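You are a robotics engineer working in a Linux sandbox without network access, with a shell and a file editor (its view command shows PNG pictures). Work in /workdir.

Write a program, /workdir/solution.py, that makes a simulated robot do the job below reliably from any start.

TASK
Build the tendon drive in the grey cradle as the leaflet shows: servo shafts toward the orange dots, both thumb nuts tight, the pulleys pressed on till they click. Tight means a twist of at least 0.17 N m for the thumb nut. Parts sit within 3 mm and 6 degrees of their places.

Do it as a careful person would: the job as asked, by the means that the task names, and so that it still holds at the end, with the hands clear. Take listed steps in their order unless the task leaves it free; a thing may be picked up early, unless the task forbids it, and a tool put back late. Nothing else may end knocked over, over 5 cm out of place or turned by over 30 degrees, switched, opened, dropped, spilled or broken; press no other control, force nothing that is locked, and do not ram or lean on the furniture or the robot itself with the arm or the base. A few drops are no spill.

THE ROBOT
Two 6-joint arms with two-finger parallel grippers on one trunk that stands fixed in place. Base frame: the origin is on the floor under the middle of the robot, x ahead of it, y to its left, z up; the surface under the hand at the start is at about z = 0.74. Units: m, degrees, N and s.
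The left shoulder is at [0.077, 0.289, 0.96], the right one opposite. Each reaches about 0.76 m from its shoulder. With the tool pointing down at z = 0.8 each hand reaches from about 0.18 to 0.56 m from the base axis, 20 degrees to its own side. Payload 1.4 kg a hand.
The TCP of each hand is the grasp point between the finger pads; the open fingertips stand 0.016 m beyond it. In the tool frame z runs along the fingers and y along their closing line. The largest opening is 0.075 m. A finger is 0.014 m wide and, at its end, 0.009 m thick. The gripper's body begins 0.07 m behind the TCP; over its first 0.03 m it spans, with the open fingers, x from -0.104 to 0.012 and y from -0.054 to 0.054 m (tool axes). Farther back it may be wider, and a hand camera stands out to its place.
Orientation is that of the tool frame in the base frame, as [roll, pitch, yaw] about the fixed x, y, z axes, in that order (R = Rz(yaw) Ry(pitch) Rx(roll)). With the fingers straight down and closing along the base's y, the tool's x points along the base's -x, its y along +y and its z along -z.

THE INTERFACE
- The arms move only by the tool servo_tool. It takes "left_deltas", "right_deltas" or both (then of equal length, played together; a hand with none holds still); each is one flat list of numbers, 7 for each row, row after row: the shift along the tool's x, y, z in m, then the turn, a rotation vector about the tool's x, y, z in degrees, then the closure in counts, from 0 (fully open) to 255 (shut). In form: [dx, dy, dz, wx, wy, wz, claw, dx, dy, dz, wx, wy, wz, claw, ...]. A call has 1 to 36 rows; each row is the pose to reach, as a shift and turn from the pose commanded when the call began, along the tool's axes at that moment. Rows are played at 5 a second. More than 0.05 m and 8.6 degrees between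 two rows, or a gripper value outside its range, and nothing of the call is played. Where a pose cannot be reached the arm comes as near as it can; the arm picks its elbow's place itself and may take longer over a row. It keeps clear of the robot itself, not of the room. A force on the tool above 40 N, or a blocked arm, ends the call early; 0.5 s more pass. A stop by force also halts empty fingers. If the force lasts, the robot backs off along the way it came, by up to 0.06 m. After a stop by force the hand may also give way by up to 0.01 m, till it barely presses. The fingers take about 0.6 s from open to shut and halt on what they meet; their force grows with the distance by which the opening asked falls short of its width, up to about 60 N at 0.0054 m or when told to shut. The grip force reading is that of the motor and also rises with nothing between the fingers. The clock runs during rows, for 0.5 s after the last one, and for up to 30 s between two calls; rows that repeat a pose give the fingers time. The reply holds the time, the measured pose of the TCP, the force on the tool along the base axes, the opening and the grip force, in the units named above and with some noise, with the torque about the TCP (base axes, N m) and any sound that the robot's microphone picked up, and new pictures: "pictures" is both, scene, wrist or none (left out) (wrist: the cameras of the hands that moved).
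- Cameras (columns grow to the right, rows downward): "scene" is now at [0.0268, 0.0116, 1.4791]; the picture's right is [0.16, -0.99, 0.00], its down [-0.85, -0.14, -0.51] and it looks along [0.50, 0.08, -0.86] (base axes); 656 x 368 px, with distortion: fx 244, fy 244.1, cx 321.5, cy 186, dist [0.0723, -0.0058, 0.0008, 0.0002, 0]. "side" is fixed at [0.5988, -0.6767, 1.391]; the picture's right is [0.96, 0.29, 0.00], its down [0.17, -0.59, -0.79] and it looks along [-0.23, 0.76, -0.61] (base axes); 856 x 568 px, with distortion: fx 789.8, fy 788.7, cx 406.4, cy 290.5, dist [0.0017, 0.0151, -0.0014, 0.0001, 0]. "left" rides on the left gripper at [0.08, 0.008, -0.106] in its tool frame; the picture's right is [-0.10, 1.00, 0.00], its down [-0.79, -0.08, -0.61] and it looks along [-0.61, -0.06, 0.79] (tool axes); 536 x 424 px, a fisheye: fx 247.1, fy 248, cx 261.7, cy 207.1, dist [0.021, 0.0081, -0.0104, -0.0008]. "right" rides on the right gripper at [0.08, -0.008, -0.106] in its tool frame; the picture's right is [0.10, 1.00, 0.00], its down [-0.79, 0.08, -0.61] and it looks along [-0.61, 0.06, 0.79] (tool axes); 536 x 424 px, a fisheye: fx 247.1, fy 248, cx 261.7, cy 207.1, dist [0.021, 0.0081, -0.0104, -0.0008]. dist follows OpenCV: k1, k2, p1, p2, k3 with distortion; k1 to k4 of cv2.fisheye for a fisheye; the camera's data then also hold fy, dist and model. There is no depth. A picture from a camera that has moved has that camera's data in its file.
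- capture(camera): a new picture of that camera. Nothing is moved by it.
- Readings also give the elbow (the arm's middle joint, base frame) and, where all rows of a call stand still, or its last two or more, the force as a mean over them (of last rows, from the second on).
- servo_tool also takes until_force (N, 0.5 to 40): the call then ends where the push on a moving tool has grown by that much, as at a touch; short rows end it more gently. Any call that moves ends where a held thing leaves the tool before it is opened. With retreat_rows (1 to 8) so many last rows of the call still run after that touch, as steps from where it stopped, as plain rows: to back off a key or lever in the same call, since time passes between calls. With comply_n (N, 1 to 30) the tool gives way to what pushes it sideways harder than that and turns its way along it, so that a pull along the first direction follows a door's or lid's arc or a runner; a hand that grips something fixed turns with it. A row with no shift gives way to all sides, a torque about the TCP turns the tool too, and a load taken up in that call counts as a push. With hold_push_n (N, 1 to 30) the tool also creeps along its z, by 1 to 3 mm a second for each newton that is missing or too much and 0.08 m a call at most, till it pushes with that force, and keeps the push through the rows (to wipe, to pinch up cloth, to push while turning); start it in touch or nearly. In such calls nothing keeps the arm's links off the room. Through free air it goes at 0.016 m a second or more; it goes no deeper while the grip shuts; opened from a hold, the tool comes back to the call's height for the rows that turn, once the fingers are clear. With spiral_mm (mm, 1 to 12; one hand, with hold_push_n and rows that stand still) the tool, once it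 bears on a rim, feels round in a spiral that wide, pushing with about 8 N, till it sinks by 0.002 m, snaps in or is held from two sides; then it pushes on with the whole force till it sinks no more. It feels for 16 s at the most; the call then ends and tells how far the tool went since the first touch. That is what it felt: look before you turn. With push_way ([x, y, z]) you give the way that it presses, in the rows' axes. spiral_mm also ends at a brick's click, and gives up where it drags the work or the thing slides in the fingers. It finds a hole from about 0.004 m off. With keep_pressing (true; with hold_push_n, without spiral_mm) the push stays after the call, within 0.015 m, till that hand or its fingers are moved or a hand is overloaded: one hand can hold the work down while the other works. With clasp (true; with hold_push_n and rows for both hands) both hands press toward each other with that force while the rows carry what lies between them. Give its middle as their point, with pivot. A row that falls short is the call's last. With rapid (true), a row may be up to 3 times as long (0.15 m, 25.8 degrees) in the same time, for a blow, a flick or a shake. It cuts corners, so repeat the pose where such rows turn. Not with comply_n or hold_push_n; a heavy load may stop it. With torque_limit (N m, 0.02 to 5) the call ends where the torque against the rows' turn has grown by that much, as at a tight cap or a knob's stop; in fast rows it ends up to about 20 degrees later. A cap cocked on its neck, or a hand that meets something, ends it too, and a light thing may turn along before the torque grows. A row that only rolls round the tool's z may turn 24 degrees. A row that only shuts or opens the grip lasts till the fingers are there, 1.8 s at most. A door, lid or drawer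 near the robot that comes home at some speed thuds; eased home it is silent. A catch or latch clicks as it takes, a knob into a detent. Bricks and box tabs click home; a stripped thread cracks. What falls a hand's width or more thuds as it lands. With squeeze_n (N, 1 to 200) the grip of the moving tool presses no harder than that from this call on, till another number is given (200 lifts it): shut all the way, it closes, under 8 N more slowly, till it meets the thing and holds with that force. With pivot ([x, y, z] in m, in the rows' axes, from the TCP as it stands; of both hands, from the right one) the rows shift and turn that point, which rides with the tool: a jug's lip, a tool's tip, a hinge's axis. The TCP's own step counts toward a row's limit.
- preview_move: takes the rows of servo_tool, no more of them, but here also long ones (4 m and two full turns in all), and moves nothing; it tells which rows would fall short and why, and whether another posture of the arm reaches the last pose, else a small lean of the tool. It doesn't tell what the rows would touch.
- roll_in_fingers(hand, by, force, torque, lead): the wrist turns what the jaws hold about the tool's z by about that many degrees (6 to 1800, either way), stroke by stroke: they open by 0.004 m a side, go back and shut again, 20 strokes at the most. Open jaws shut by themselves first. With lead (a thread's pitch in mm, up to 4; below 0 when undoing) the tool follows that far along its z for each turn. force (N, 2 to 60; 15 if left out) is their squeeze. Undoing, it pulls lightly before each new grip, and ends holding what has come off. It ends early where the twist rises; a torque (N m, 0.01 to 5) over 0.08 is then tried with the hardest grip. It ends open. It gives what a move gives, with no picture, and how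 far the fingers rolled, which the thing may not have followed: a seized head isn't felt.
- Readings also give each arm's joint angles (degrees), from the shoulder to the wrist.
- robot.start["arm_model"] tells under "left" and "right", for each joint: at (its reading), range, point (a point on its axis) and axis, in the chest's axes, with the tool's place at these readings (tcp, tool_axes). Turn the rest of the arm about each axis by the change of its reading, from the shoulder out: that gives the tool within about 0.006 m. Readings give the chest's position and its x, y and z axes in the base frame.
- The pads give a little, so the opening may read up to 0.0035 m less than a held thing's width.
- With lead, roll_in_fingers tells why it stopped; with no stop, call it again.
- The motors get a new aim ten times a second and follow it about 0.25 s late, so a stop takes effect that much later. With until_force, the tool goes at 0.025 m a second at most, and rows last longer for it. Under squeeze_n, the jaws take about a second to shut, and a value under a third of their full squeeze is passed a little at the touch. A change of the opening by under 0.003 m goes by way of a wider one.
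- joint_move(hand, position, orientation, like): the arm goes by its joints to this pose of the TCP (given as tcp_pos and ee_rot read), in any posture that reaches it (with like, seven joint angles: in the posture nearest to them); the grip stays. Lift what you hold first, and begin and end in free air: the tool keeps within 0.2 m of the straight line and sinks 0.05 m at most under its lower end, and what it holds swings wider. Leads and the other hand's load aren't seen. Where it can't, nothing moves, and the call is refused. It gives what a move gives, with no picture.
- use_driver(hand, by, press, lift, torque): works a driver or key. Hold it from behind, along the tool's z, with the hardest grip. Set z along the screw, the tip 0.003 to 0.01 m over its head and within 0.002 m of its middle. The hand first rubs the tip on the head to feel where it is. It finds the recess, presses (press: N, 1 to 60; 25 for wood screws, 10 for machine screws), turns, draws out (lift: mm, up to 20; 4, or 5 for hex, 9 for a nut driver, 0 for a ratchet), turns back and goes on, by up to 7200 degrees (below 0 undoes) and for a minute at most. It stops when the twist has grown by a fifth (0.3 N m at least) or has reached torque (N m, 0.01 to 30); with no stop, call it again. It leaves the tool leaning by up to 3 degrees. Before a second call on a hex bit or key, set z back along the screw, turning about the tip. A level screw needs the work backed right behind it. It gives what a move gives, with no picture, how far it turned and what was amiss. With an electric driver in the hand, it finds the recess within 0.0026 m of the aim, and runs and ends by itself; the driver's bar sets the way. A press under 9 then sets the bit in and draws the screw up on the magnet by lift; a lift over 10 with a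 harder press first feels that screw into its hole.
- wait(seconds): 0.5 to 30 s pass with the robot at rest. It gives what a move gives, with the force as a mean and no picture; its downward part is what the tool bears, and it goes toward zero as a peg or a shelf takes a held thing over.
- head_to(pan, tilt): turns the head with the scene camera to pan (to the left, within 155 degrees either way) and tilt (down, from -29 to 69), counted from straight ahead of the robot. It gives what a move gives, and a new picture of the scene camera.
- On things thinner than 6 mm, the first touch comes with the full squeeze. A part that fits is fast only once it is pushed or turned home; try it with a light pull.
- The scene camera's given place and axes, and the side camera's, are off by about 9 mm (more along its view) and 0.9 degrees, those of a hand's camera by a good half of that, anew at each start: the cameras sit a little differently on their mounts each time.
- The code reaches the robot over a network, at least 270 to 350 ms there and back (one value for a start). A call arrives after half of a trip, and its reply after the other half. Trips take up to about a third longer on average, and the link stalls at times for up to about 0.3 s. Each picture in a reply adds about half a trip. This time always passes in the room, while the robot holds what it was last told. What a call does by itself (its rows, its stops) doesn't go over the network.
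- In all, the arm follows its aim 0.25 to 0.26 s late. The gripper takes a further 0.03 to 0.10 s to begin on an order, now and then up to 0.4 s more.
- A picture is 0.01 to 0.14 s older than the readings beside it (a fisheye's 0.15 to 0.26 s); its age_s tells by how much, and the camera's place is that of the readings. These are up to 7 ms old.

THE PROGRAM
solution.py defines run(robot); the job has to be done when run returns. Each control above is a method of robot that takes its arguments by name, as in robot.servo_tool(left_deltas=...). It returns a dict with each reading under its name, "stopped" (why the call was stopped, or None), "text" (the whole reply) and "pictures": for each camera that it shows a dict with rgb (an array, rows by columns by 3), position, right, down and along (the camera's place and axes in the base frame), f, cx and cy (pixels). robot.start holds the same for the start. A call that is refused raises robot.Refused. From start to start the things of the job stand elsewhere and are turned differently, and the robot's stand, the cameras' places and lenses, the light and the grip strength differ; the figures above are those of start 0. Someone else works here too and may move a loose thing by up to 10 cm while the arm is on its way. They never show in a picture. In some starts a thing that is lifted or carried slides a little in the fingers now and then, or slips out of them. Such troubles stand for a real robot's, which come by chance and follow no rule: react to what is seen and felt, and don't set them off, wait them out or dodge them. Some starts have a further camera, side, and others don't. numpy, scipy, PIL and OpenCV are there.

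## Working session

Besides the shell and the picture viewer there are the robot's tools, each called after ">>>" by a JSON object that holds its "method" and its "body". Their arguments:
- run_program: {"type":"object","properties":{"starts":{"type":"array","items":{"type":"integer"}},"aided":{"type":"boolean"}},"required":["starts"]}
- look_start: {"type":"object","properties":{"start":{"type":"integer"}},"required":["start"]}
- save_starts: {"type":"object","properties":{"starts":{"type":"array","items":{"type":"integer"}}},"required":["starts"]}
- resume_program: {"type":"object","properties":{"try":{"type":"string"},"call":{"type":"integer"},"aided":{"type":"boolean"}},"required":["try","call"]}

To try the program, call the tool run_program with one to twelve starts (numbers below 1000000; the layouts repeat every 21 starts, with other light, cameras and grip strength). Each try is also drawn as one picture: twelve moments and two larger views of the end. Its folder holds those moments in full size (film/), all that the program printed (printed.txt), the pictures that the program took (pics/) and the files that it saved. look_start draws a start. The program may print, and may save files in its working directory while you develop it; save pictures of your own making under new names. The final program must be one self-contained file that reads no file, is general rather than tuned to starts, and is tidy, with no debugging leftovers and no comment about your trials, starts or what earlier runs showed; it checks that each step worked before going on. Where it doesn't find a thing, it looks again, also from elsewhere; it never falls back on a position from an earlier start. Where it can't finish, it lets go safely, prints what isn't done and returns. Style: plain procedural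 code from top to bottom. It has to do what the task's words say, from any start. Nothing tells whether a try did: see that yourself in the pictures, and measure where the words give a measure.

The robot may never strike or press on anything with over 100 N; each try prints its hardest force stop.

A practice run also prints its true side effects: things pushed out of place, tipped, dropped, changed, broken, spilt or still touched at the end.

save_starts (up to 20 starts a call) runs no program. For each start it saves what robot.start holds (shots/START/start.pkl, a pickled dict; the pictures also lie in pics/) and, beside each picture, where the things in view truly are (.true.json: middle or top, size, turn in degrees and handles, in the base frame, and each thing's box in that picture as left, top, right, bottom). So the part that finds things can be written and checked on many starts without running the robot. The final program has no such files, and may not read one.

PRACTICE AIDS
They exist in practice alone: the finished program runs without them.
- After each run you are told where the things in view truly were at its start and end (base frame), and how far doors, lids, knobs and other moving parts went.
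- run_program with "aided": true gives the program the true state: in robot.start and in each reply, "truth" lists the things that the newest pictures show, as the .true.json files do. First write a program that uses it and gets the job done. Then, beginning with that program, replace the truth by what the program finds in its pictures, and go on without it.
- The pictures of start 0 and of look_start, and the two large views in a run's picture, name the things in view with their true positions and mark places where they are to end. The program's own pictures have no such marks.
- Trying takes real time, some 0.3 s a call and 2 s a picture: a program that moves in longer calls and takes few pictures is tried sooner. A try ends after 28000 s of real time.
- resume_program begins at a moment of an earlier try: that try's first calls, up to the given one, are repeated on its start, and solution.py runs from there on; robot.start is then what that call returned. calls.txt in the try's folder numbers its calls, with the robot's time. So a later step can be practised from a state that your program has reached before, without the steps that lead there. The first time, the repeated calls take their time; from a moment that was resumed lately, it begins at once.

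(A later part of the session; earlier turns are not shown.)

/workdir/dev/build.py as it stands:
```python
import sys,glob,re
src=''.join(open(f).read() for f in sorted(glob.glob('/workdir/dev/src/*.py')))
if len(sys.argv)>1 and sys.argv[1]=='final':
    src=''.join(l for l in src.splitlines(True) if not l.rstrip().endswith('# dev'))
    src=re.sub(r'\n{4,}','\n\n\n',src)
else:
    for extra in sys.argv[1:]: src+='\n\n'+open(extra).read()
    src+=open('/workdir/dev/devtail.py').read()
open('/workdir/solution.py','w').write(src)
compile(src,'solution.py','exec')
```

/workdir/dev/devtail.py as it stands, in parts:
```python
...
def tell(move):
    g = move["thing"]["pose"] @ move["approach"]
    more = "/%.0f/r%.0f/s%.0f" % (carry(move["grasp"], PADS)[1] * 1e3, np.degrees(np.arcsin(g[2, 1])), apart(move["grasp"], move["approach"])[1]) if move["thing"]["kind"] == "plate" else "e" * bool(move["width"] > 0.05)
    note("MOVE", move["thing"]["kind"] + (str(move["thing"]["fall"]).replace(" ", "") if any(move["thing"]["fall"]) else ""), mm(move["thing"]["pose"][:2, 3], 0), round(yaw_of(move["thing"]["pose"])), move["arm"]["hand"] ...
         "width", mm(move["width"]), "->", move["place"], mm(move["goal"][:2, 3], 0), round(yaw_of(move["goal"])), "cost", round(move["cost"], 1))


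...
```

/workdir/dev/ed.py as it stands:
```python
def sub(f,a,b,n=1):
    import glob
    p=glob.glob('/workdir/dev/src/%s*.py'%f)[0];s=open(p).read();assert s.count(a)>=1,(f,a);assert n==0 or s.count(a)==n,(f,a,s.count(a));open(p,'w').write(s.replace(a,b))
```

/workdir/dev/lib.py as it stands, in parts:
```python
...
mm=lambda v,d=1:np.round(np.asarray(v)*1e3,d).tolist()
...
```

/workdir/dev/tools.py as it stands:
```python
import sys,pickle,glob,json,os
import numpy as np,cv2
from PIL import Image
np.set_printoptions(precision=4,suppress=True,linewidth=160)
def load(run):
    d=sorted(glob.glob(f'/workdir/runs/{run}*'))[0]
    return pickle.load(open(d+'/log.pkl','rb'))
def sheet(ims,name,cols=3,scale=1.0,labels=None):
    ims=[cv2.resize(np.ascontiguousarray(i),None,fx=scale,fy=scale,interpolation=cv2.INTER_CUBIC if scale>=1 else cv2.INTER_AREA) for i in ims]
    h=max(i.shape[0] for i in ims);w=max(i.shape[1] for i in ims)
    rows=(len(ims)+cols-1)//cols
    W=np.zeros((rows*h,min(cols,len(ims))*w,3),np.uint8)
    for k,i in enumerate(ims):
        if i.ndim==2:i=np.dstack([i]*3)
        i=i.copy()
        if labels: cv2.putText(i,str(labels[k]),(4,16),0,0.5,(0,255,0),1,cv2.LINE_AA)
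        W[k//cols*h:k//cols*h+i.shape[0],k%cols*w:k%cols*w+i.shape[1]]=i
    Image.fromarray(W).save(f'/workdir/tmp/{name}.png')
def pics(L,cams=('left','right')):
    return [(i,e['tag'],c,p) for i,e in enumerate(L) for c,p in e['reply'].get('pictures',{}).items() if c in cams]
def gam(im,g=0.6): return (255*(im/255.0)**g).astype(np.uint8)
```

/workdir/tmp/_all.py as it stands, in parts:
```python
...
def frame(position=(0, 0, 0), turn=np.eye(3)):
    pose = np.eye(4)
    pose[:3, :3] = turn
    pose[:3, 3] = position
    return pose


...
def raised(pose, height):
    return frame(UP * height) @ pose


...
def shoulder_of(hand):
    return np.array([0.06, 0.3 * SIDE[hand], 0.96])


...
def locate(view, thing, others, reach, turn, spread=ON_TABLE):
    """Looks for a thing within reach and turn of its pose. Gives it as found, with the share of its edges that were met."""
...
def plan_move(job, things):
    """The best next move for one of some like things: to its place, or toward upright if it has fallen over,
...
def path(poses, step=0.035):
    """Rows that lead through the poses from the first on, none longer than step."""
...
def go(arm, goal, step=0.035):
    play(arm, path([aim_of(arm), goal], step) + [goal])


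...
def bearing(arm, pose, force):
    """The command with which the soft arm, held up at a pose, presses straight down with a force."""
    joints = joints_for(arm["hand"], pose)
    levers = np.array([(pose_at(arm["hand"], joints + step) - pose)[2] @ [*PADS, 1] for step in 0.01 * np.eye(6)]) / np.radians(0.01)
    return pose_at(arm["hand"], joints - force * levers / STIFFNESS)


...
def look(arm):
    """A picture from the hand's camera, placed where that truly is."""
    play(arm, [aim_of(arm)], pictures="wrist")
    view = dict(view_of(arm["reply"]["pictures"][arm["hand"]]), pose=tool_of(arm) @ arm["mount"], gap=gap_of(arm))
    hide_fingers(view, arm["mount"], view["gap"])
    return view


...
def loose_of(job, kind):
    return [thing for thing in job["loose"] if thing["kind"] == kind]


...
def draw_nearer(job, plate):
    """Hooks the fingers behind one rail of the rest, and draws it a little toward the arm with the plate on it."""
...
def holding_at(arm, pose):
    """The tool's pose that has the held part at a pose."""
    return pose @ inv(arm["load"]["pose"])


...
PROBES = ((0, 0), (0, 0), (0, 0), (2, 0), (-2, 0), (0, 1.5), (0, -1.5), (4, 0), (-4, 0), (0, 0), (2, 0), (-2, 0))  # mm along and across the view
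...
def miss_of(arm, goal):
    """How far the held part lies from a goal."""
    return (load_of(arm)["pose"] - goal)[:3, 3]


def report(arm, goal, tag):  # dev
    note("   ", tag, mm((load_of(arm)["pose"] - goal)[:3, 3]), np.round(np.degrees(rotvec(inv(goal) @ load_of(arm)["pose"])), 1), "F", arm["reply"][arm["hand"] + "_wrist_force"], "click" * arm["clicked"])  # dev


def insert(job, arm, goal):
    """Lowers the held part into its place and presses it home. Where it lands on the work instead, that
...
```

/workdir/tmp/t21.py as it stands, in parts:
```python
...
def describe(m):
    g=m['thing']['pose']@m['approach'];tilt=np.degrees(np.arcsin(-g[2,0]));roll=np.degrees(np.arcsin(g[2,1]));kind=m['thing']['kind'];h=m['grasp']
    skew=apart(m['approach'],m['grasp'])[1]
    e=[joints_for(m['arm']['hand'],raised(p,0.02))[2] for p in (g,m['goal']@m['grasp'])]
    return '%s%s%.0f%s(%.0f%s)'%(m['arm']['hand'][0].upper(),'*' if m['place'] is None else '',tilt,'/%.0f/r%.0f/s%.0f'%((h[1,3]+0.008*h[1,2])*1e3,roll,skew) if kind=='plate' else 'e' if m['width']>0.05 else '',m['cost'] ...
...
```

```bash
cd /workdir && cat dev/src/7_handling.py
```

```text
# ---------------------------------------------------------------- taking and putting parts

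CARRYING_GRIP = 32
IN_FINGERS = (0.7, 0.3, 2.0, 0.5, 1.5, 0.5)
AFTER_TOUCH = (2.0, 0.5, 0.2, 0.5, 1.5, 0.5)
SLID = (100, 0, 0, 0, 300, 0)  # how these spreads grow with a slide
SLIDE = {"servo": 0.017, "plate": 0.009, "nut": 0.009, "pulley": 0.009}  # how far a part can slide and still be held


def inspect(job, move):
    """Measures the part of a move and its neighbours with a hand's camera. Gives the part."""
    thing, kind = move["thing"], move["thing"]["kind"]
    job["loose"] = without(job["loose"], thing)
    view = look_at(job, middle_of(thing), move["arm"], thing["pose"] @ move["approach"])
    found = identify(view, thing, job["built"] + job["loose"], job["drops"].get(kind)) if view else dict(thing, share=0.0)
    note("  inspect", round(found["share"], 2), mm(middle_of(found) - middle_of(thing)), round(apart(found["pose"], thing["pose"])[1]), found["fall"])  # dev
    view and show("inspect", view, [found], job["built"])  # dev
    if found["share"] < SURE:
        job["in vain"][kind].append(middle_of(thing))
        raise Setback(f"the {kind} is not where it was")
    for other in job["loose"]:
        if other["kind"] == "rest" and kind == "plate" and not other.get("bare"):
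            other["pose"] = raised(found["pose"], -REST_HEIGHT)
        elif other["kind"] != "rest" and apart(other["pose"], found["pose"])[0] < 0.13:
            seen = locate(view, other, job["built"] + job["loose"] + [found], 0.012, 10, ON_TABLE_NEARBY)
            other.update(dict(seen, pose=raised(seen["pose"], (other["pose"] - seen["pose"])[2, 3])) if seen["share"] > 0.7 else {})
    job["loose"].append(dict(found, measured=True))
    return job["loose"][-1]


def measure_load(job, arm, view):
    """Fits the held part in a picture. Till it has touched the work, it may have slid in the fingers."""
    tool, load = tool_of(arm), arm["load"]
    about = frame(carry(tool, PADS), yawed(yaw_of(tool[:, 1:]) - 90))
    slides = [0, *[ENTRY["pulley"]] * (load["kind"] == "pulley")] if load["touched"] else [0, -0.004, *np.arange(0.004, SLIDE[load["kind"]], 0.004)]
    spreads = np.add(AFTER_TOUCH if load["touched"] else IN_FINGERS, np.outer(np.abs(slides), SLID))
    spreads[:, 4] *= 0.25 if load["kind"] in ROUND else 1
    fits = [fit([view], thing_at(load["kind"], raised(tool @ load["taken"], -slide)), job["built"] + job["loose"], about, spread, (4, 3, 2, 2))
            for slide, spread in zip(slides, spreads)]
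    seen = fits[np.argmax([each["share"] - 10 * abs(slide) for each, slide in zip(fits, slides)])]
    change = inv(about) @ seen["pose"] @ inv(tool @ load["taken"]) @ about  # dev
    note("    load", [round(each["share"], 2) for each in fits], mm(change[:3, 3]), np.round(np.degrees(rotvec(change)), 1), "gap", mm(gap_of(arm)), truth_miss(arm, seen))  # dev
    show("load", view, [seen], job["built"])  # dev
    if seen["share"] > 0.3:
        load["pose"] = inv(tool) @ seen["pose"]


def clearance_at(arm, pose):
    """How high over the table the gripper is at a pose."""
    return gripper_at(pose, gap_of(arm))[:, 2].min() - TABLE


def touch_table(arm, pose):
    """Sets the open fingertips lightly on the table under a pose, and trims the arm's readings by that. Gives the change."""
    on_table = raised(pose, -clearance_at(arm, pose))
    steer(arm, on_table, 0.005)
    go(arm, bearing(arm, on_table, 3.5), 0.004)
    change = -clearance_at(arm, tool_of(arm))
    note("    table", mm(-change), arm["reply"][arm["hand"] + "_wrist_force"])  # dev
    if change < -0.006:
        raise Setback("the hand stopped short of the table")
    arm["trim"] = raised(arm["trim"], change)
    go(arm, raised(tool_of(arm), 0.005))
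    return change


def grips(arm, move):
    """Whether the fingers stand as far apart as the part of a move is wide."""
    return -0.0045 < gap_of(arm) - move["width"] < 0.0015


def within_reach(arm, pose, leeway):
    """The pose, drawn toward the shoulder by up to a leeway if the elbow would be too straight."""
    way = (shoulder_of(arm["hand"]) - pose[:3, 3]) * [1, 1, 0]
    for step in np.arange(0, leeway, 0.0005):
        nearer = frame(step * way / np.linalg.norm(way)) @ pose
        if joints_for(arm["hand"], nearer)[2] > 25 and np.isfinite(strain_at(arm, nearer)):
            return nearer
    raise Setback("the part is out of this grasp's reach")


def take(arm, move, pose):
    """Grips the part that lies at a pose and lifts it."""
    target = pose @ move["approach"]
    settle(arm, within_reach(arm, target, 0.005), 0.0012)
    grip(arm, CARRYING_GRIP)
    note("  gripped", mm(gap_of(arm)), mm(move["width"]), arm["reply"][arm["hand"] + "_grip_force"], mm((tool_of(arm) - target)[:3, 3]))  # dev
    if not grips(arm, move):
        raise Setback(f"the fingers missed the {move['thing']['kind']}")
    taken = frame((inv(tool_of(arm)) @ target)[:3, 3] * [1, 0, 1]) @ inv(move["grasp"])
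    arm["load"] = dict(thing_at(move["thing"]["kind"], taken), taken=taken, touched=False, opening=move["gap"], origin=move["origin"])
    arm["clicked"] = False
    rise(arm, HOVER)


def fetch(job, move):
    """Comes down on the part of a move, sighting it from above and from between the fingers, and takes it up."""
    arm, thing, approach = move["arm"], move["thing"], move["approach"]
    job["loose"] = without(job["loose"], thing)
    others, height_spread = job["built"] + job["loose"], 2.5
    make_way(job, arm)
    arm["opening"] = move["gap"]
    travel(arm, raised(thing["pose"] @ approach, HOVER))
    above = look(arm)
    thing = locate(above, thing, others, 0.008, 0)
    note("  sight", round(thing["share"], 2), mm((thing["pose"] - move["thing"]["pose"])[:3, 3]), truth_miss(arm, thing))  # dev
    show("above", above, [thing], others)  # dev
    if thing["share"] < 0.4:
        raise Setback(f"the {thing['kind']} is not where it was")
    arm["failed"].append(thing["pose"] @ approach)
    target = within_reach(arm, thing["pose"] @ approach, 0.015)
    settle(arm, raised(target, 0.02), 0.002)
    heights = gripper_at(target, move["gap"])[:, 2] - TABLE
    if heights.min() < 0.005 and GRIPPER[heights.argmin(), 2] > 0:
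        above["pose"], height_spread = raised(above["pose"], touch_table(arm, target)), 0.3
        thing = locate(above, thing, others, 0.008, 0)
    else:
        steer(arm, raised(target, 0.003), 0.008)
    close, about, spread = look(arm), frame(middle_of(thing)), (3, 3, height_spread, 0.01, 0.01, 3)
    alone = fit([close], thing, others, about, spread, (8, 5, 3, 2, 2))  # dev
    if len(edges_of(close, thing, others)[0]) > 20 and fit([close], thing, others, about, spread, (8, 5, 3, 2, 2))["share"] < 0.12:
        show("close", close, [alone], others)  # dev
        raise Setback(f"the {thing['kind']} is not where it was")
    before = thing  # dev
    thing = fit([above, close], thing, others, about, spread, (8, 5, 3, 2, 2))
    note("  sight", round(alone["share"], 2), round(thing["share"], 2), mm((alone["pose"] - before["pose"])[:3, 3]), mm((thing["pose"] - before["pose"])[:3, 3]), truth_miss(arm, thing))  # dev
    show("close", close, [thing], others)  # dev
    for rest in loose_of(job, "rest") if thing["kind"] == "plate" else ():
        rest["bare"] = True
    move["origin"] = thing["pose"] @ approach @ inv(move["grasp"])
    take(arm, move, thing["pose"])
    arm["failed"].pop()


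def draw_nearer(job, plate):
    """Hooks the fingers behind one rail of the rest, and draws it a little toward the arm with the plate on it."""
    rest = frame([*plate["pose"][:2, 3], TABLE], yawed((yaw_of(plate["pose"]) + 90) % 180 - 90))
    hooks = rest @ [grasp_at(heading, tilt, (0.046, y), 0.006) for y in (-0.062, 0.062) for heading in range(-20, 21, 10) for tilt in (45, 50)]
    reliefs, way = reliefs_of(job["ground"], job["built"] + [thing for thing in job["loose"] if thing["kind"] in SMALL]), -rest[:3, 0]
    costs = np.array([costs_at(arm, hooks, 0.003, reliefs) + costs_at(arm, frame(0.056 * way) @ hooks, 0.003, reliefs) for arm in job["arms"]])
    if np.isinf(costs.min()):
        raise Setback("the plate is out of the hands' reach")
    arm, hook = job["arms"][costs.min(1).argmin()], hooks[costs.min(0).argmin()]
    note("  hook", np.round(costs.min(1), 1), mm(hook[:3, 3]), np.round(joints_for(arm["hand"], hook)))  # dev
    make_way(job, arm)
    arm["opening"] = 0.003
    travel(arm, raised(hook, HOVER))
    seen = locate(look(arm), plate, job["built"] + job["loose"], 0.008, 0)
    note("  sight", round(seen["share"], 2), mm((seen["pose"] - plate["pose"])[:3, 3]), truth_miss(arm, seen))  # dev
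    if seen["share"] < 0.4:
        raise Setback("the plate is not where it was")
    steer(arm, seen["pose"] @ inv(plate["pose"]) @ hook, 0.01)
    job["drawn"] = True
    for _ in range(4):
        if apart(tool_of(arm), aim_of(arm))[0] < 0.012:
            go(arm, frame(0.014 * way) @ aim_of(arm), 0.004)
            note("    drawn", mm((tool_of(arm) - aim_of(arm))[:3, 3]), arm["reply"][arm["hand"] + "_wrist_force"])  # dev
            show("drawn", look(arm), [], [])  # dev
            note([(t["name"], t["centre"], t["yaw"], t["tilt"]) for t in arm["reply"].get("truth", []) if "plate" in t["name"]])  # dev
    go(arm, frame(-0.004 * way) @ tool_of(arm))
    rise(arm, HOVER)


def holding_at(arm, pose):
    """The tool's pose that has the held part at a pose."""
    return pose @ inv(arm["load"]["pose"])


def let_go(arm, opening):
    """Takes the strain off the arm, opens the fingers and lifts them clear."""
    if arm["load"]:
        go(arm, tool_of(arm))
    arm["load"] = None
    open_to(arm, opening)
    rise(arm, 0.04)


def set_down(job, arm, goal):
    """Lowers the held part over a pose till it or the fingers touch, and lets it go."""
    kind, opening = arm["load"]["kind"], arm["load"]["opening"]
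    travel(arm, raised(holding_at(arm, goal), HOVER))
    measure_load(job, arm, look(arm))
    low = raised(holding_at(arm, goal), max(0, -clearance_at(arm, holding_at(arm, goal))))
    steer(arm, raised(low, 0.008))
    steer(arm, low, 0.005)
    go(arm, bearing(arm, low, 3.5), 0.004)
    note("  set down", mm((load_of(arm)["pose"] - goal)[:3, 3]))  # dev
    let_go(arm, opening)
    if goal[2, 2] > 0.9:
        job["loose"].append(dict(thing_at(kind, frame(goal[:3, 3], yawed(yaw_of(goal)))), measured=True))
    else:
        job["drops"][kind] = goal
    show("down", look(arm), job["loose"][-1:], [])  # dev


# ---------------------------------------------------------------- fitting parts in the cradle

ENTRY = {"servo": 0.018, "plate": 0.0165, "nut": 0.0117, "pulley": 0.006}  # how high over its place a part first meets the work
HOME = {"servo": 0.009, "plate": 0.0045, "nut": 0.009}  # under what height it is home; a pulley must click
PRESS = {"servo": 4, "plate": 5, "nut": 3, "pulley": 16}
PROBES = ((0, 0), (0, 0), (0, 0), (2, 0), (-2, 0), (0, 1.5), (0, -1.5), (4, 0), (-4, 0), (0, 0), (2, 0), (-2, 0))  # mm along and across the view
TIGHT = 0.29  # the twist to which the nuts are turned, over that of a free one, in N m


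def look_at_work(job, arm):
    """A picture of the cradle, by which the arm's readings are trimmed."""
    view, cradle = look(arm), job["built"][0]
    others = job["built"] + job["loose"] + ([load_of(arm)] if arm["load"] else [])
    about = frame([*tool_of(arm)[:2, 3], TABLE + 0.03])
    seen = fit([view], cradle, others, about, (2, 2, 2, 0.5, 0.5, 0.5), (8, 5, 3, 2, 2))
    change = inv(about) @ cradle["pose"] @ inv(seen["pose"]) @ about  # dev
    note("    work", round(seen["share"], 2), mm(change[:3, 3]), np.round(np.degrees(rotvec(change)), 1))  # dev
    if seen["share"] > 0.4:
        arm["trim"] = cradle["pose"] @ inv(seen["pose"]) @ arm["trim"]
    return dict(view, pose=tool_of(arm) @ arm["mount"])


def miss_of(arm, goal):
    """How far the held part lies from a goal."""
    return (load_of(arm)["pose"] - goal)[:3, 3]


def report(arm, goal, tag):  # dev
    note("   ", tag, mm((load_of(arm)["pose"] - goal)[:3, 3]), np.round(np.degrees(rotvec(inv(goal) @ load_of(arm)["pose"])), 1), "F", arm["reply"][arm["hand"] + "_wrist_force"], "click" * arm["clicked"])  # dev


def insert(job, arm, goal):
    """Lowers the held part into its place and presses it home. Where it lands on the work instead, that
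    tells how low it sits in the fingers, and the camera tells how to aim better."""
    load, lead = arm["load"], np.zeros(3)
    kind, entry = load["kind"], ENTRY[load["kind"]]
    measure_load(job, arm, look_at_work(job, arm))
    steer(arm, holding_at(arm, raised(goal, entry + 0.008)))
    measure_load(job, arm, look_at_work(job, arm))
    for probe in PROBES:
        aim = frame(lead + yawed(yaw_of(tool_of(arm)[:, 1:]) - 90) @ [*probe, 0] / 1e3) @ goal
        settle(arm, holding_at(arm, raised(aim, entry + 0.004)))
        report(arm, goal, "lined")  # dev
        steer(arm, holding_at(arm, raised(aim, entry - 0.003)), 0.003)
        go(arm, bearing(arm, holding_at(arm, raised(aim, entry)), 3), 0.004)
        report(arm, goal, "landed")  # dev
        if miss_of(arm, goal)[2] < entry - 0.003 or kind == "pulley":
            go(arm, bearing(arm, holding_at(arm, raised(aim, 0)), PRESS[kind]), 0.005)
            report(arm, goal, "pressed")  # dev
            if kind != "pulley" and miss_of(arm, goal)[2] < HOME[kind] and np.linalg.norm(miss_of(arm, aim)[:2]) < 0.005:
                return
            if not arm["clicked"]:
                go(arm, bearing(arm, holding_at(arm, raised(aim, entry)), 2), 0.008)
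            if arm["clicked"] and kind == "pulley":
                return
        load["taken"] = load["pose"] = inv(tool_of(arm)) @ raised(load_of(arm)["pose"], entry - miss_of(arm, goal)[2])
        load["touched"] = True
        measure_load(job, arm, look_at_work(job, arm))
        report(arm, goal, "stuck")  # dev
        if kind == "pulley" and (arm["clicked"] or miss_of(arm, goal)[2] < entry / 2 and np.linalg.norm(miss_of(arm, goal)[:2]) < 0.004):
            return
        lead = np.clip(-0.5 * miss_of(arm, aim), -0.0012, 0.0012) * [1, 1, 0]
        go(arm, raised(tool_of(arm), 0.009), 0.008)
    raise Setback(f"the {kind} does not go in")


def turn_gently(arm, begin, axis, degrees, limit):
    """Turns the held nut clockwise in small steps, till the twist stays over a limit or the grip slips. Gives the twists."""
    twists, gap = [], gap_of(arm)
    for angle in range(5, degrees + 1, 5):
        if play(arm, [spun(begin, axis, -angle)] * 3) or gap_of(arm) < gap - 0.0012:
            break
        twists.append(arm["reply"][arm["hand"] + "_torque"][2])
        if len(twists) > 2 and np.median(twists[-3:]) > limit:
            break
    note("    twists", twists, mm(gap), mm(gap_of(arm)), mm(carry(tool_of(arm), PADS) - axis), true_yaw(arm, axis) if limit < 9 else "")  # dev
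    return twists


def start_nut(arm, goal):
    """Starts the held nut on its thread, and notes the twist of a nut that runs free."""
    twists = turn_gently(arm, bearing(arm, holding_at(arm, raised(goal, 0.0057)), 2), goal[:3, 3], 35, np.inf)
    arm["free twist"], arm["load"] = np.median(twists or arm["free twist"]), None


def screw_down(arm, move):
    """Runs the nut down its stud stroke by stroke with a light grip, and tightens it with a hard one."""
    axis, stroke, low = move["goal"][:3, 3], min(round(STROKE_COST / move["ease"]), 210), move["goal"] @ move["grasp"]
    high, angles = raised(low, 0.003), np.linspace(0, -stroke, int(stroke / 22) + 2)
    seated, twists, free = False, [], arm["free twist"]
    for _ in range(4000 // stroke + 10):
        open_to(arm, move["width"] + 0.01)
        turned = (yaw_of(high[:, 1:]) - yaw_of(tool_of(arm)[:, 1:]) + 20) % 360 - 21
        play(arm, [spun(high, axis, angle) for angle in angles[angles > -turned][::-1]], rapid=True)
        settle(arm, low) if seated else steer(arm, high)
        grip(arm, 200 if seated else 25)
        if not grips(arm, move):
            raise Setback("the fingers missed the nut on its stud")
        if seated:
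            twists += turn_gently(arm, aim_of(arm), axis, min(stroke, 60), free + TIGHT)
            if np.median(twists[-3:]) > free + TIGHT or len(twists) > 40 and np.median(twists[-9:]) > free + 0.8 * TIGHT:
                return
            seated = np.mean(twists[-6:]) > free + 0.08
        else:
            seated, twists = play(arm, [spun(high, axis, angle) for angle in angles[1:]], rapid=True, torque_limit=0.15), [0.0] * 2
            note("    stroke", stroke, round(turned), seated, arm["reply"][arm["hand"] + "_torque"][2], mm(gap_of(arm)), mm(carry(tool_of(arm), PADS) - axis))  # dev
    raise Setback("the nut does not come tight")


def seen_in_cradle(job, move):
    """Looks from above for the part of a move at its place, or else over it. Gives it as seen, and whether it sits."""
    arm, kind, goal = move["arm"], move["thing"]["kind"], move["goal"]
    view, others = look_at_work(job, arm), job["built"] + job["loose"]
    fits = [fit([view], thing_at(kind, raised(goal, share * ENTRY[kind])), others, goal, (3, 3, 3, 2, 2, 3), (6, 4, 3, 2)) for share in (0, 0.5, 1)]
    sits = fits[0]["share"] > 0.35 and apart(fits[0]["pose"], goal)[0] < 0.003
    note("  check", [round(seen["share"], 2) for seen in fits], mm((fits[0]["pose"] - goal)[:3, 3]), np.round(np.degrees(rotvec(inv(goal) @ fits[0]["pose"])), 1), truth_miss(arm, thing_at(kind, goal)))  # dev
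    show("check", view, fits[:1], job["built"])  # dev
    return fits[0] if sits else max(fits, key=lambda seen: seen["share"]), sits and (kind != "pulley" or arm["clicked"])


def install(job, move):
    """Fits the part of a move in its place, lets it go and looks whether it sits."""
    arm, kind, goal = move["arm"], move["thing"]["kind"], move["goal"]
    if arm["load"]:
        arm["trim"] = np.eye(4)
        travel(arm, raised(holding_at(arm, goal), ENTRY[kind] + 0.025))
    job["begun"] = move
    if arm["load"]:
        insert(job, arm, goal)
    if kind == "nut":
        if arm["load"]:
            start_nut(arm, goal)
        screw_down(arm, move)
    let_go(arm, move["width"] + LOOSE)
    if not seen_in_cradle(job, move)[1]:
        raise Setback(f"the {kind} does not sit in its place")
    job["built"].append(dict(thing_at(kind, goal), place=move["place"]))
    job["begun"] = None


def go_on_with(job, move):
    """Looks again at a place where a fitting went wrong. A part that lies there is taken up and fitted anew,
    unless it is a nut on its stud or a pulley that has clicked home."""
    arm, kind, goal = move["arm"], move["thing"]["kind"], move["goal"]
    make_way(job, arm)
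    arm["opening"], arm["trim"], job["begun"] = move["width"] + LOOSE, np.eye(4), None
    travel(arm, raised(goal @ move["grasp"], 0.04))
    seen, sits = seen_in_cradle(job, move)
    if seen["share"] < 0.3:
        raise Setback(f"the {kind} is no longer at its place")
    pose = frame(seen["pose"][:3, 3], goal[:3, :3])
    steer(arm, raised(pose @ move["grasp"], 0.003), 0.015)
    if not (kind == "pulley" and sits or kind == "nut" and np.linalg.norm((pose - goal)[:2, 3]) < 0.003):
        take(arm, dict(move, approach=move["grasp"]), pose)
    install(job, move)
```

```bash
cd /workdir && cat tmp/t55.py; python3 tmp/t55.py | tail -80; cat tmp/t56.py
```

```text
import glob,re
rows=[]
for f in sorted(glob.glob('/workdir/runs/0[23][024689]_*/notes.txt')):
    if f.split('/')[3][:3]<'024': continue
    L=open(f).read().split('\n');kind=None;first=True
    for i,l in enumerate(L):
        m=re.search(r'MOVE (\w+)',l)
        if m: kind=m.group(1)
        if 'gripped' in l: first=True
        if kind=='pulley' and ' pressed ' in l:
            z=float(re.search(r'pressed \[(.*?)\]',l).group(1).split()[2]);F=float(re.search(r'F \[(.*?)\]',l).group(1).split(',')[2])
            zl=float(re.search(r'landed \[(.*?)\]',L[i-1]).group(1).split()[2])
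            t=None
            for k in L[i+1:i+4]:
                m=re.search(r'true \[(.*?)\]',k)
                if m: t=float(m.group(1).split()[2]);break
            rows.append((f.split('/')[3],first,'click' in l,zl,z,F,t));first=False
import numpy as np
for first in (True,):
    c=[r for r in rows if r[1]==first and r[2]];print('clicked',len(c),'landed',np.percentile([r[3] for r in c],[0,10,50,90,100]),'pressed',np.percentile([r[4] for r in c],[0,10,50,90,100]),'F',np.percentile([r[5] for r in c],[0,10,50,90,100]))
    for r in rows:
        if r[1]==first and not r[2]: print(r)
print('later');[print(r) for r in rows if not r[1] and '104' not in r[0]]
clicked 45 landed [-2.   -0.12  1.2   5.46  6.8 ] pressed [-7.  -5.6 -3.6 -2.2  0.9] F [13.3 14.7 15.8 16.8 17.5]
('024_start25', True, False, 6.8, 2.2, 16.7, 55.0)
('024_start33', True, False, 5.0, -0.6, 14.4, 50.0)
('024_start33', True, False, 6.7, 3.6, 18.1, 56.0)
('028_start60', True, False, 6.7, 3.0, 17.6, 55.0)
('028_start60', True, False, 7.9, -0.9, 14.4, 49.0)
('028_start60', True, False, 9.9, 4.4, 18.9, 53.0)
('028_start72', True, False, 7.6, -0.4, 16.4, 53.0)
('028_start79', True, False, 6.0, 1.6, 17.8, 56.0)
('030_start101', True, False, 6.7, 2.2, 17.4, 56.0)
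('030_start104', True, False, 7.2, 2.7, 18.0, 55.0)
('030_start104', True, False, 4.1, -3.1, 16.7, 50.0)
('030_start104', True, False, 5.7, -3.6, 15.5, 49.0)
('030_start104', True, False, 3.8, -4.9, 14.3, 51.0)
('030_start104', True, False, 1.9, -1.6, 17.2, 50.0)
('030_start104', True, False, 1.9, -3.7, 15.4, 50.0)
('030_start90', True, False, 7.4, 4.0, 19.4, 55.0)
('030_start92', True, False, 6.5, 3.5, 17.9, 56.0)
('030_start98', True, False, 6.1, 0.9, 16.8, 54.0)
later
('024_start25', False, True, 1.1, -3.3, 16.1, 49.0)
('024_start33', False, False, 3.7, 1.3, 17.1, 49.0)
('024_start33', False, False, 6.3, 3.2, 17.6, 49.0)
('024_start33', False, False, 5.7, 2.4, 17.5, 49.0)
('024_start33', False, False, 5.7, 2.6, 17.0, 49.0)
('024_start33', False, False, 5.5, 2.7, 18.3, 49.0)
('024_start33', False, False, 5.9, 3.1, 18.9, 49.0)
('024_start33', False, False, 6.4, 3.1, 17.3, 49.0)
('024_start33', False, True, 5.0, 2.4, 18.2, 49.0)
('024_start33', False, False, 6.1, 3.1, 17.7, 56.0)
('024_start33', False, True, 0.1, -3.2, 16.0, 49.0)
('028_start60', False, True, 4.6, -3.9, 16.3, 49.0)
('028_start60', False, True, 12.3, 8.5, 20.4, 53.0)
('028_start60', False, False, 9.4, 4.2, 20.3, 53.0)
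('028_start60', False, False, 10.0, 4.9, 22.1, 53.0)
('028_start60', False, False, 9.8, 5.8, 21.1, 53.0)
('028_start60', False, False, 10.6, 6.5, 20.1, 55.0)
('028_start60', False, False, 8.5, 6.4, 18.8, 55.0)
('028_start60', False, False, 8.2, 6.5, 19.4, 53.0)
('028_start60', False, False, 9.0, 7.6, 20.8, 55.0)
('028_start60', False, False, 8.4, 6.6, 19.0, 53.0)
('028_start60', False, False, 10.4, 7.8, 20.8, 55.0)
('028_start60', False, False, 7.3, 5.2, 19.2, 55.0)
('028_start60', False, False, 8.3, 6.3, 19.5, 55.0)
('028_start72', False, True, 5.3, -3.2, 15.5, 49.0)
('028_start79', False, True, 5.1, -3.9, 15.2, 49.0)
('030_start101', False, True, 0.6, -5.0, 15.3, 49.0)
('030_start90', False, False, 6.6, 2.8, 18.3, 55.0)
('030_start90', False, False, 2.7, -2.6, 15.3, 49.0)
('030_start92', False, True, 0.4, -4.0, 15.0, 49.0)
('030_start98', False, False, 8.0, 2.3, 19.2, 55.0)
('030_start98', False, False, 4.9, -0.3, 18.1, 56.0)
('030_start98', False, True, 0.5, -5.8, 15.9, 49.0)
import sys;sys.path.insert(0,'/workdir/dev')
from lib import *
job,_=pickle.load(open('/workdir/runs/030_start87/state215.pkl','rb'))
p=loose_of(job,'plate')[0]
print(np.round(p['pose'],3), [(t['kind'],mm(t['pose'][:3,3],0)) for t in job['loose']+job['built']])
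g=grasps_for('plate',UPRIGHT);rel=reliefs_of(job['ground'],job['built']+without(job['loose'],p))
for arm in job['arms']:
    P=p['pose']@g['approach']
    st=(strain_at(arm,P)+strain_at(arm,raised(P,HOVER)))/2
    c=grasp_costs(arm,'plate',p['pose'],g['approach'],g['gap'],rel)[:,0]
    print(arm['hand'],len(c),np.isfinite(st).sum(),np.isfinite(c).sum())
    pts=gripper_at(P,0.06);h=pts[...,2]-TABLE;h=np.maximum(h-HEADROOM,np.minimum(h,0.001));pen=pixels_at(rel[0],cells_of(pts))-h
    for k in [k for k in np.argsort(pen.max(1)) if np.isfinite(st[k])][:8]:
        j=pen[k].argmax();print('  ',mm(carry(g['pose'][k],PADS)),'tilt',round(np.degrees(np.arcsin(-P[k][2,0]))),'roll',round(np.degrees(np.arcsin(P[k][2,1]))),'strain',st[k].round(1),'pen',mm(pen[k].max()),GRIPPER[j].round(),mm(pts[k,j]))
```

```bash
cd /workdir && cp -r dev/src dev/src_v030 && cat > tmp/e1.py <<'EOF'
import sys;sys.path.insert(0,'/workdir/dev')
from ed import sub
# 1. harder press
sub('7','''PRESS = {"servo": 4, "plate": 5, "nut": 3, "pulley": 16}
''','''PRESS = {"servo": 4, "plate": 5, "nut": 3, "pulley": 16}
HARD_PRESS = 26  # for a pulley that has sunk on its shaft but not clicked
''')
sub('7','''    for probe in PROBES:
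''','''    for count, probe in enumerate(PROBES):
''')
sub('7','''                return
            if not arm["clicked"]:
''','''                return
            if kind == "pulley" and not arm["clicked"] and (miss_of(arm, goal)[2] < -0.001 or count % 3 == 2):
                go(arm, bearing(arm, holding_at(arm, raised(aim, 0)), HARD_PRESS), 0.005)
                report(arm, goal, "hard")  # dev
            if not arm["clicked"]:
''')
# 2. wider look from above
sub('7','''    above = look(arm)
    thing = locate(above, thing, others, 0.008, 0)
''','''    above = look(arm)
    thing = locate(above, thing, others, 0.015, 0)
''')
# 3. last-resort clearance
sub('4','''MARGINS, CRAMPED = (2, 4, 7, 12, 20), (np.inf, 9, 5, 2.5, 1, 0)  # room beside the gripper in mm; the cost by how many of these it has
''','''MARGINS = (2, 4, 7, 12, 20)  # room beside the gripper, in mm
LAST_RESORT = 1000
CRAMPED = (np.inf, 2 * LAST_RESORT, 9, 5, 2.5, 1, 0)  # the cost of hitting a thing, of brushing it, and of having each of the margins
''')
sub('4','''each widened by one of the margins."""''','''first a little too low, then widened by each margin."""''')
sub('4','''    reliefs = []
    for growth''','''    reliefs = [np.maximum(heights - 0.004, 0)]
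    for growth''')
sub('8','''    if np.isinf(move["cost"]) and kind == "plate" and not job["drawn"]:
        draw_nearer(job, move["thing"])
        return
    if np.isinf(move["cost"]):
''','''    thing = move["thing"]
    if move["cost"] > LAST_RESORT and kind == "plate" and not job["drawn"] and kind not in job["drops"]:
        draw_nearer(job, thing)
        return
    if np.isinf(move["cost"]):  # at the end of the reach it is seen at a slant, and may be nearer than it seems
        thing["pose"] = frame((shoulder_of(arm["hand"]) - thing["pose"][:3, 3]) * [0.02, 0.02, 0]) @ thing["pose"]
        move = plan_move(job, [thing])
        tell(move)  # dev
    if np.isinf(move["cost"]):
''')
EOF
python3 tmp/e1.py && python3 dev/build.py && cat dev/lib.py && cat tmp/t21.py && grep -n "MOVE\|SETBACK\|inspect" runs/030_start95/notes.txt | head -40
```

```text
from tools import *
import time
def source(upto=9):
    out=''
    for f in sorted(glob.glob('/workdir/dev/src/*.py')):
        if int(os.path.basename(f)[0])<=upto: out+=open(f).read()
    return out.replace('#SHAPES#',open('/workdir/dev/shapes_param.py').read()+'SHAPES={k:make_shapes(k,p) for k,p in PAR.items()}\n')
open('/workdir/tmp/_all.py','w').write(source())
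exec(compile(source(),'/workdir/tmp/_all.py','exec'))
CP={0:(.436,0),1:(.486,.05),2:(.436,0),3:(.486,0),4:(.486,.05),5:(.436,0),6:(.385,.15),7:(.436,0),8:(.536,0),9:(.486,.05),10:(.436,.15),11:(.486,.15),12:(.486,0),13:(.385,.05),14:(.486,0),15:(.436,.05),16:(.486,0),17:(.436,.10),18:(.385,.10),19:(.385,.05),20:(.436,.10)}
NAMES={'servo':'servo','clamp plate':'plate','tendon pulley':'pulley','thumb nut':'nut','plate rest':'rest'}
def truth_things(s):
    seen={}
    for f in glob.glob(f'/workdir/shots/{s%21}/pics/*.true.json'):
        for t in json.load(open(f))['things']: seen[(t['name'],tuple(t['centre']))]=t
    out=[thing_at('cradle',frame([*CP[s%21],0.74]))]
    for k in sorted(seen):
        t=seen[k]
        if t['name'] in NAMES:
            b=thing_at(NAMES[t['name']],frame([*t['centre'][:2],0.754 if t['name']=='clamp plate' else 0.74],yawed(t['yaw']+90)));b['true']=b['pose'].copy();out.append(b)
    return out
def overlay(view,things,others=(),scale=3,crop=None,g=0.7,pixels=2.5,at=None):
    im=cv2.resize(gam(np.clip(view['rgb'].astype(np.float32)*0.85,0,255),g),None,fx=scale,fy=scale,interpolation=cv2.INTER_CUBIC);allp=[]
    for b in things:
        own,n,mix,w=edges_of(view,b,list(things)+list(others),pixels)
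        uv=project(view,carry(b['pose'],own));allp.append(uv)
        for (u,v),ww in zip((uv+0.5)*scale-0.5,w): cv2.circle(im,(int(u*16),int(v*16)),12,(0,255,0) if ww>0.9 else (0,160,255),-1,cv2.LINE_AA,4)
    if crop is not None:
        allp=np.vstack(allp);c=((allp.min(0)+allp.max(0))/2*scale).astype(int) if len(allp) else np.array([0,0])
        if at is not None: c=(project(view,np.asarray(at))*scale).astype(int)
        x=int(np.clip(c[0]-crop[0]//2,0,max(0,im.shape[1]-crop[0])));y=int(np.clip(c[1]-crop[1]//2,0,max(0,im.shape[0]-crop[1])))
        im=im[y:y+crop[1],x:x+crop[0]]
    return im
note=lambda *a:print(*a)
show=lambda *a:None
mm=lambda v,d=1:np.round(np.asarray(v)*1e3,d).tolist()
import pickle
def shown(run):
    L=pickle.load(open(glob.glob(f'/workdir/runs/{run}/log.pkl')[0],'rb'));out={}
    for e in L:
        if 'show' in e: out[e['show'][1:]]=e
    return out
def view_from(e):
    p=dict(e['picture'],rgb=cv2.imdecode(e['picture']['rgb'],1));v=dict(view_of(p),**e['view'])
    if 'gap' in v:
        hand=min(e['arms'],key=lambda h:abs(e['arms'][h]['mount'][1,3]-0.008*(1 if p.get('hand','left')=='left' else -1))) if False else None
    return v
def calls(run):
    return {e['call']:e for e in pickle.load(open(glob.glob(f'/workdir/runs/{run}/log.pkl')[0],'rb')) if 'call' in e}
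def hand_view(run,name):
    e=shown(run)[name];c=calls(run)[int(name[:3])];hand='left' if 'left_deltas' in c['words'] else 'right'
    v=view_from(e);hide_fingers(v,e['arms'][hand]['mount'],v['gap']);v['tool']=v['pose']@inv(e['arms'][hand]['mount']);return v,e,c
def true_in(e,c,start,cradle):
    """truth things of a reply in my frame"""
    T=cradle@inv(frame([*CP[start%21],0.74]));out=[]
    for t in c['reply'].get('truth',[]):
        if t['name'] in NAMES and t['name']!='plate rest':
            k=NAMES[t['name']];h={'nut':0.0064,'pulley':0.007,'servo':0.025,'plate':0.0025}[k]
            z=t['centre'][2]-h
            if abs(z-0.74)<0.0012: z=0.74
            out.append(dict(thing_at(k,T@frame([*t['centre'][:2],z],yawed(t['yaw']+90))),tilt=t['tilt']))
    return out
import sys;sys.path.insert(0,'/workdir/dev')
from lib import *
def fake_job(s):
    T=truth_things(s);cx,cy=CP[s]
    ground=np.zeros(GRID.shape[:2],np.float32);ground[GRID[...,1]>cy+0.42]=0.4;ground[GRID[...,0]<cx-0.155]=0.0001
    ground=np.maximum(ground,np.clip((GRID[...,0]-cx-0.275)*3.5,0,0.4)*(GRID[...,1]>cy-0.17)*(GRID[...,1]<cy+0.17)).astype(np.float32);ground[(GRID[...,1]<cy-0.42)]=0.05
    return dict(arms=[dict(hand=h,offsets=np.zeros(6),failed=[]) for h in SIDE],built=T[:1],loose=T[1:],ground=ground)
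def describe(m):
    g=m['thing']['pose']@m['approach'];tilt=np.degrees(np.arcsin(-g[2,0]));roll=np.degrees(np.arcsin(g[2,1]));kind=m['thing']['kind'];h=m['grasp']
    skew=apart(m['approach'],m['grasp'])[1]
    e=[joints_for(m['arm']['hand'],raised(p,0.02))[2] for p in (g,m['goal']@m['grasp'])]
    return '%s%s%.0f%s(%.0f%s)'%(m['arm']['hand'][0].upper(),'*' if m['place'] is None else '',tilt,'/%.0f/r%.0f/s%.0f'%((h[1,3]+0.008*h[1,2])*1e3,roll,skew) if kind=='plate' else 'e' if m['width']>0.05 else '',m['cost'],''.join(' %s%.0f'%(n,x) for n,x in zip('ab',e) if x<40))
if __name__=='__main__':
  kinds=[a for a in sys.argv[1:] if not a.isdigit()] or list(PLACES)
  for s in [int(a) for a in sys.argv[1:] if a.isdigit()] or range(21):
    job=fake_job(s);out=[];t0=time.time()
    for kind in PLACES:
        out.append('| '+kind[:2])
        if kind not in kinds:
            job['loose']=[t for t in job['loose'] if t['kind']!=kind];job['built']+=[dict(thing_at(kind,job['built'][0]['pose']@p),place=n) for n,p in enumerate(PLACES[kind])];continue
        while missing(job,kind) and any(t['kind']==kind for t in job['loose']) and len(out)<25:
            m=plan_move(job,[t for t in job['loose'] if t['kind']==kind])
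            if np.isinf(m['cost']): out.append('FAIL');job['loose']=[t for t in job['loose'] if t['kind']!=kind];break
            out.append(describe(m))
            job['loose']=[t for t in job['loose'] if t is not m['thing']]
            if m['place'] is None: job['loose'].append(thing_at(kind,m['goal']))
            else: job['built'].append(dict(thing_at(kind,m['goal']),place=m['place']))
    print(s,' '.join(out),'%.0fs'%(time.time()-t0),flush=True)
15:26 78s MOVE servo [457. 412.] 175 left tilt -0 width 19.6 -> 1 [489. 151.] -179 cost 0.9
17:28 88s   inspect 0.78 [ 0.9  2.4 -0. ] 2 (0, 0, 0)
18:28 88s MOVE servo [458. 414.] 177 left tilt -0 width 19.6 -> 1 [489. 151.] -179 cost 0.9
37:55 136s MOVE servo [667. 342.] -40 left tilt 45 width 19.6 -> None [384. 328.] 60 cost 13.9
39:57 146s   inspect 0.82 [ 3.  -1.9  0. ] 5 (0, 0, 0)
40:57 146s MOVE servo [669. 340.] -35 left tilt 45 width 19.6 -> None [384. 328.] 60 cost 13.9
51:77 186s MOVE servo [384. 328.] 60 left tilt -0 width 19.6 -> 2 [488. 189.] 1 cost 5.7
53:79 195s   inspect 0.87 [-11.3  -6.7   0. ] 0 (0, 0, 0)
54:79 195s MOVE servo [373. 321.] 60 left tilt -0 width 19.6 -> 2 [488. 189.] 1 cost 5.7
73:105 243s MOVE servo [764. 379.] 34 left tilt 55 width 19.6 -> None [384. 328.] 60 cost 21.1
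75:108 257s   inspect 0.72 [8.8 2.7 0. ] 5 (0, 0, 0)
76:108 257s MOVE servo [773. 382.] 39 left tilt -0 width 19.6 -> 0 [489. 113.] 1 cost inf
77:108 257s SETBACK the servo is out of the hands' reach
80:114 272s MOVE servo [773. 382.] 39 left tilt -0 width 19.6 -> 0 [489. 113.] 1 cost inf
82:117 286s   inspect 0.71 [0.5 0.1 0. ] 0 (0, 0, 0)
83:117 286s MOVE servo [773. 382.] 39 left tilt -0 width 19.6 -> 0 [489. 113.] 1 cost inf
84:117 286s SETBACK the servo is out of the hands' reach
87:123 300s MOVE servo [773. 382.] 39 left tilt -0 width 19.6 -> 0 [489. 113.] 1 cost inf
89:126 314s   inspect 0.73 [-0.9 -0.1  0. ] 0 (0, 0, 0)
90:126 314s MOVE servo [772. 382.] 39 left tilt -0 width 19.6 -> 0 [489. 113.] 1 cost inf
91:126 314s SETBACK the servo is out of the hands' reach
94:132 328s MOVE servo [772. 382.] 39 left tilt -0 width 19.6 -> 0 [489. 113.] 1 cost inf
96:135 341s   inspect 0.74 [-0.1 -0.2  0. ] 0 (0, 0, 0)
97:135 341s MOVE servo [772. 382.] 39 left tilt -0 width 19.6 -> 0 [489. 113.] 1 cost inf
98:135 341s SETBACK the servo is out of the hands' reach
101:141 355s MOVE servo [772. 382.] 39 left tilt -0 width 19.6 -> 0 [489. 113.] 1 cost inf
103:144 369s   inspect 0.72 [0.4 0.2 0. ] 0 (0, 0, 0)
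104:144 369s MOVE servo [773. 382.] 39 left tilt -0 width 19.6 -> 0 [489. 113.] 1 cost inf
105:144 369s SETBACK the servo is out of the hands' reach
108:150 383s MOVE servo [773. 382.] 39 left tilt -0 width 19.6 -> 0 [489. 113.] 1 cost inf
110:153 395s   inspect 0.71 [ 0.4 -0.7  0. ] 0 (0, 0, 0)
111:153 395s MOVE servo [773. 381.] 39 left tilt -0 width 19.6 -> 0 [489. 113.] 1 cost inf
112:153 395s SETBACK the servo is out of the hands' reach
115:159 410s MOVE servo [773. 381.] 39 left tilt -0 width 19.6 -> 0 [489. 113.] 1 cost inf
117:162 423s   inspect 0.72 [-0.4  0.6  0. ] 0 (0, 0, 0)
118:162 423s MOVE servo [773. 382.] 39 left tilt -0 width 19.6 -> 0 [489. 113.] 1 cost inf
119:162 423s SETBACK the servo is out of the hands' reach
```

```bash
cd /workdir && ls runs/030_start95/*.pkl | head -20; cat > tmp/t58.py <<'EOF'
import sys;sys.path.insert(0,'/workdir/dev');sys.path.insert(0,'/workdir/tmp')
from lib import *
from t21 import describe
job,_=pickle.load(open('/workdir/runs/030_start87/state215.pkl','rb'))
p=loose_of(job,'plate')[0]
m=plan_move(job,[p]);print(describe(m), mm(m['goal'][:3,3]))
import glob
f=sorted(glob.glob('/workdir/runs/030_start95/state1*.pkl'))[0]
job,_=pickle.load(open(f,'rb'))
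p=loose_of(job,'servo')[0]
for k in range(3):
    m=plan_move(job,[p]);print(mm(p['pose'][:3,3]),describe(m), mm(m['goal'][:3,3]))
    p["pose"] = frame((shoulder_of('left') - p["pose"][:3, 3]) * [0.01, 0.01, 0]) @ p["pose"]
EOF
python3 tmp/t58.py; python3 tmp/t21.py plate 8 3 1
```

```text
runs/030_start95/log.pkl
runs/030_start95/state025.pkl
runs/030_start95/state039.pkl
runs/030_start95/state052.pkl
runs/030_start95/state065.pkl
runs/030_start95/state074.pkl
runs/030_start95/state087.pkl
runs/030_start95/state102.pkl
runs/030_start95/state113.pkl
runs/030_start95/state122.pkl
runs/030_start95/state131.pkl
runs/030_start95/state140.pkl
runs/030_start95/state149.pkl
runs/030_start95/state158.pkl
runs/030_start95/state167.pkl
R*9/-84/r-10/s0(1020) [384.0, 8.0, 740.0]
[763.6, 379.5, 740.0] L*55(21 a38) [448.0, 328.0, 740.0]
[756.6, 378.8, 740.0] L*55(20) [448.0, 328.0, 740.0]
[749.6, 378.0, 740.0] L*55(19 a37) [448.0, 328.0, 740.0]
8 | se | pl FAIL | nu | pu 6s
3 | se | pl R40/-20/r0/s0(8) | nu | pu 1s
1 | se | pl L40/20/r8/s0(15) | nu | pu 9s
```

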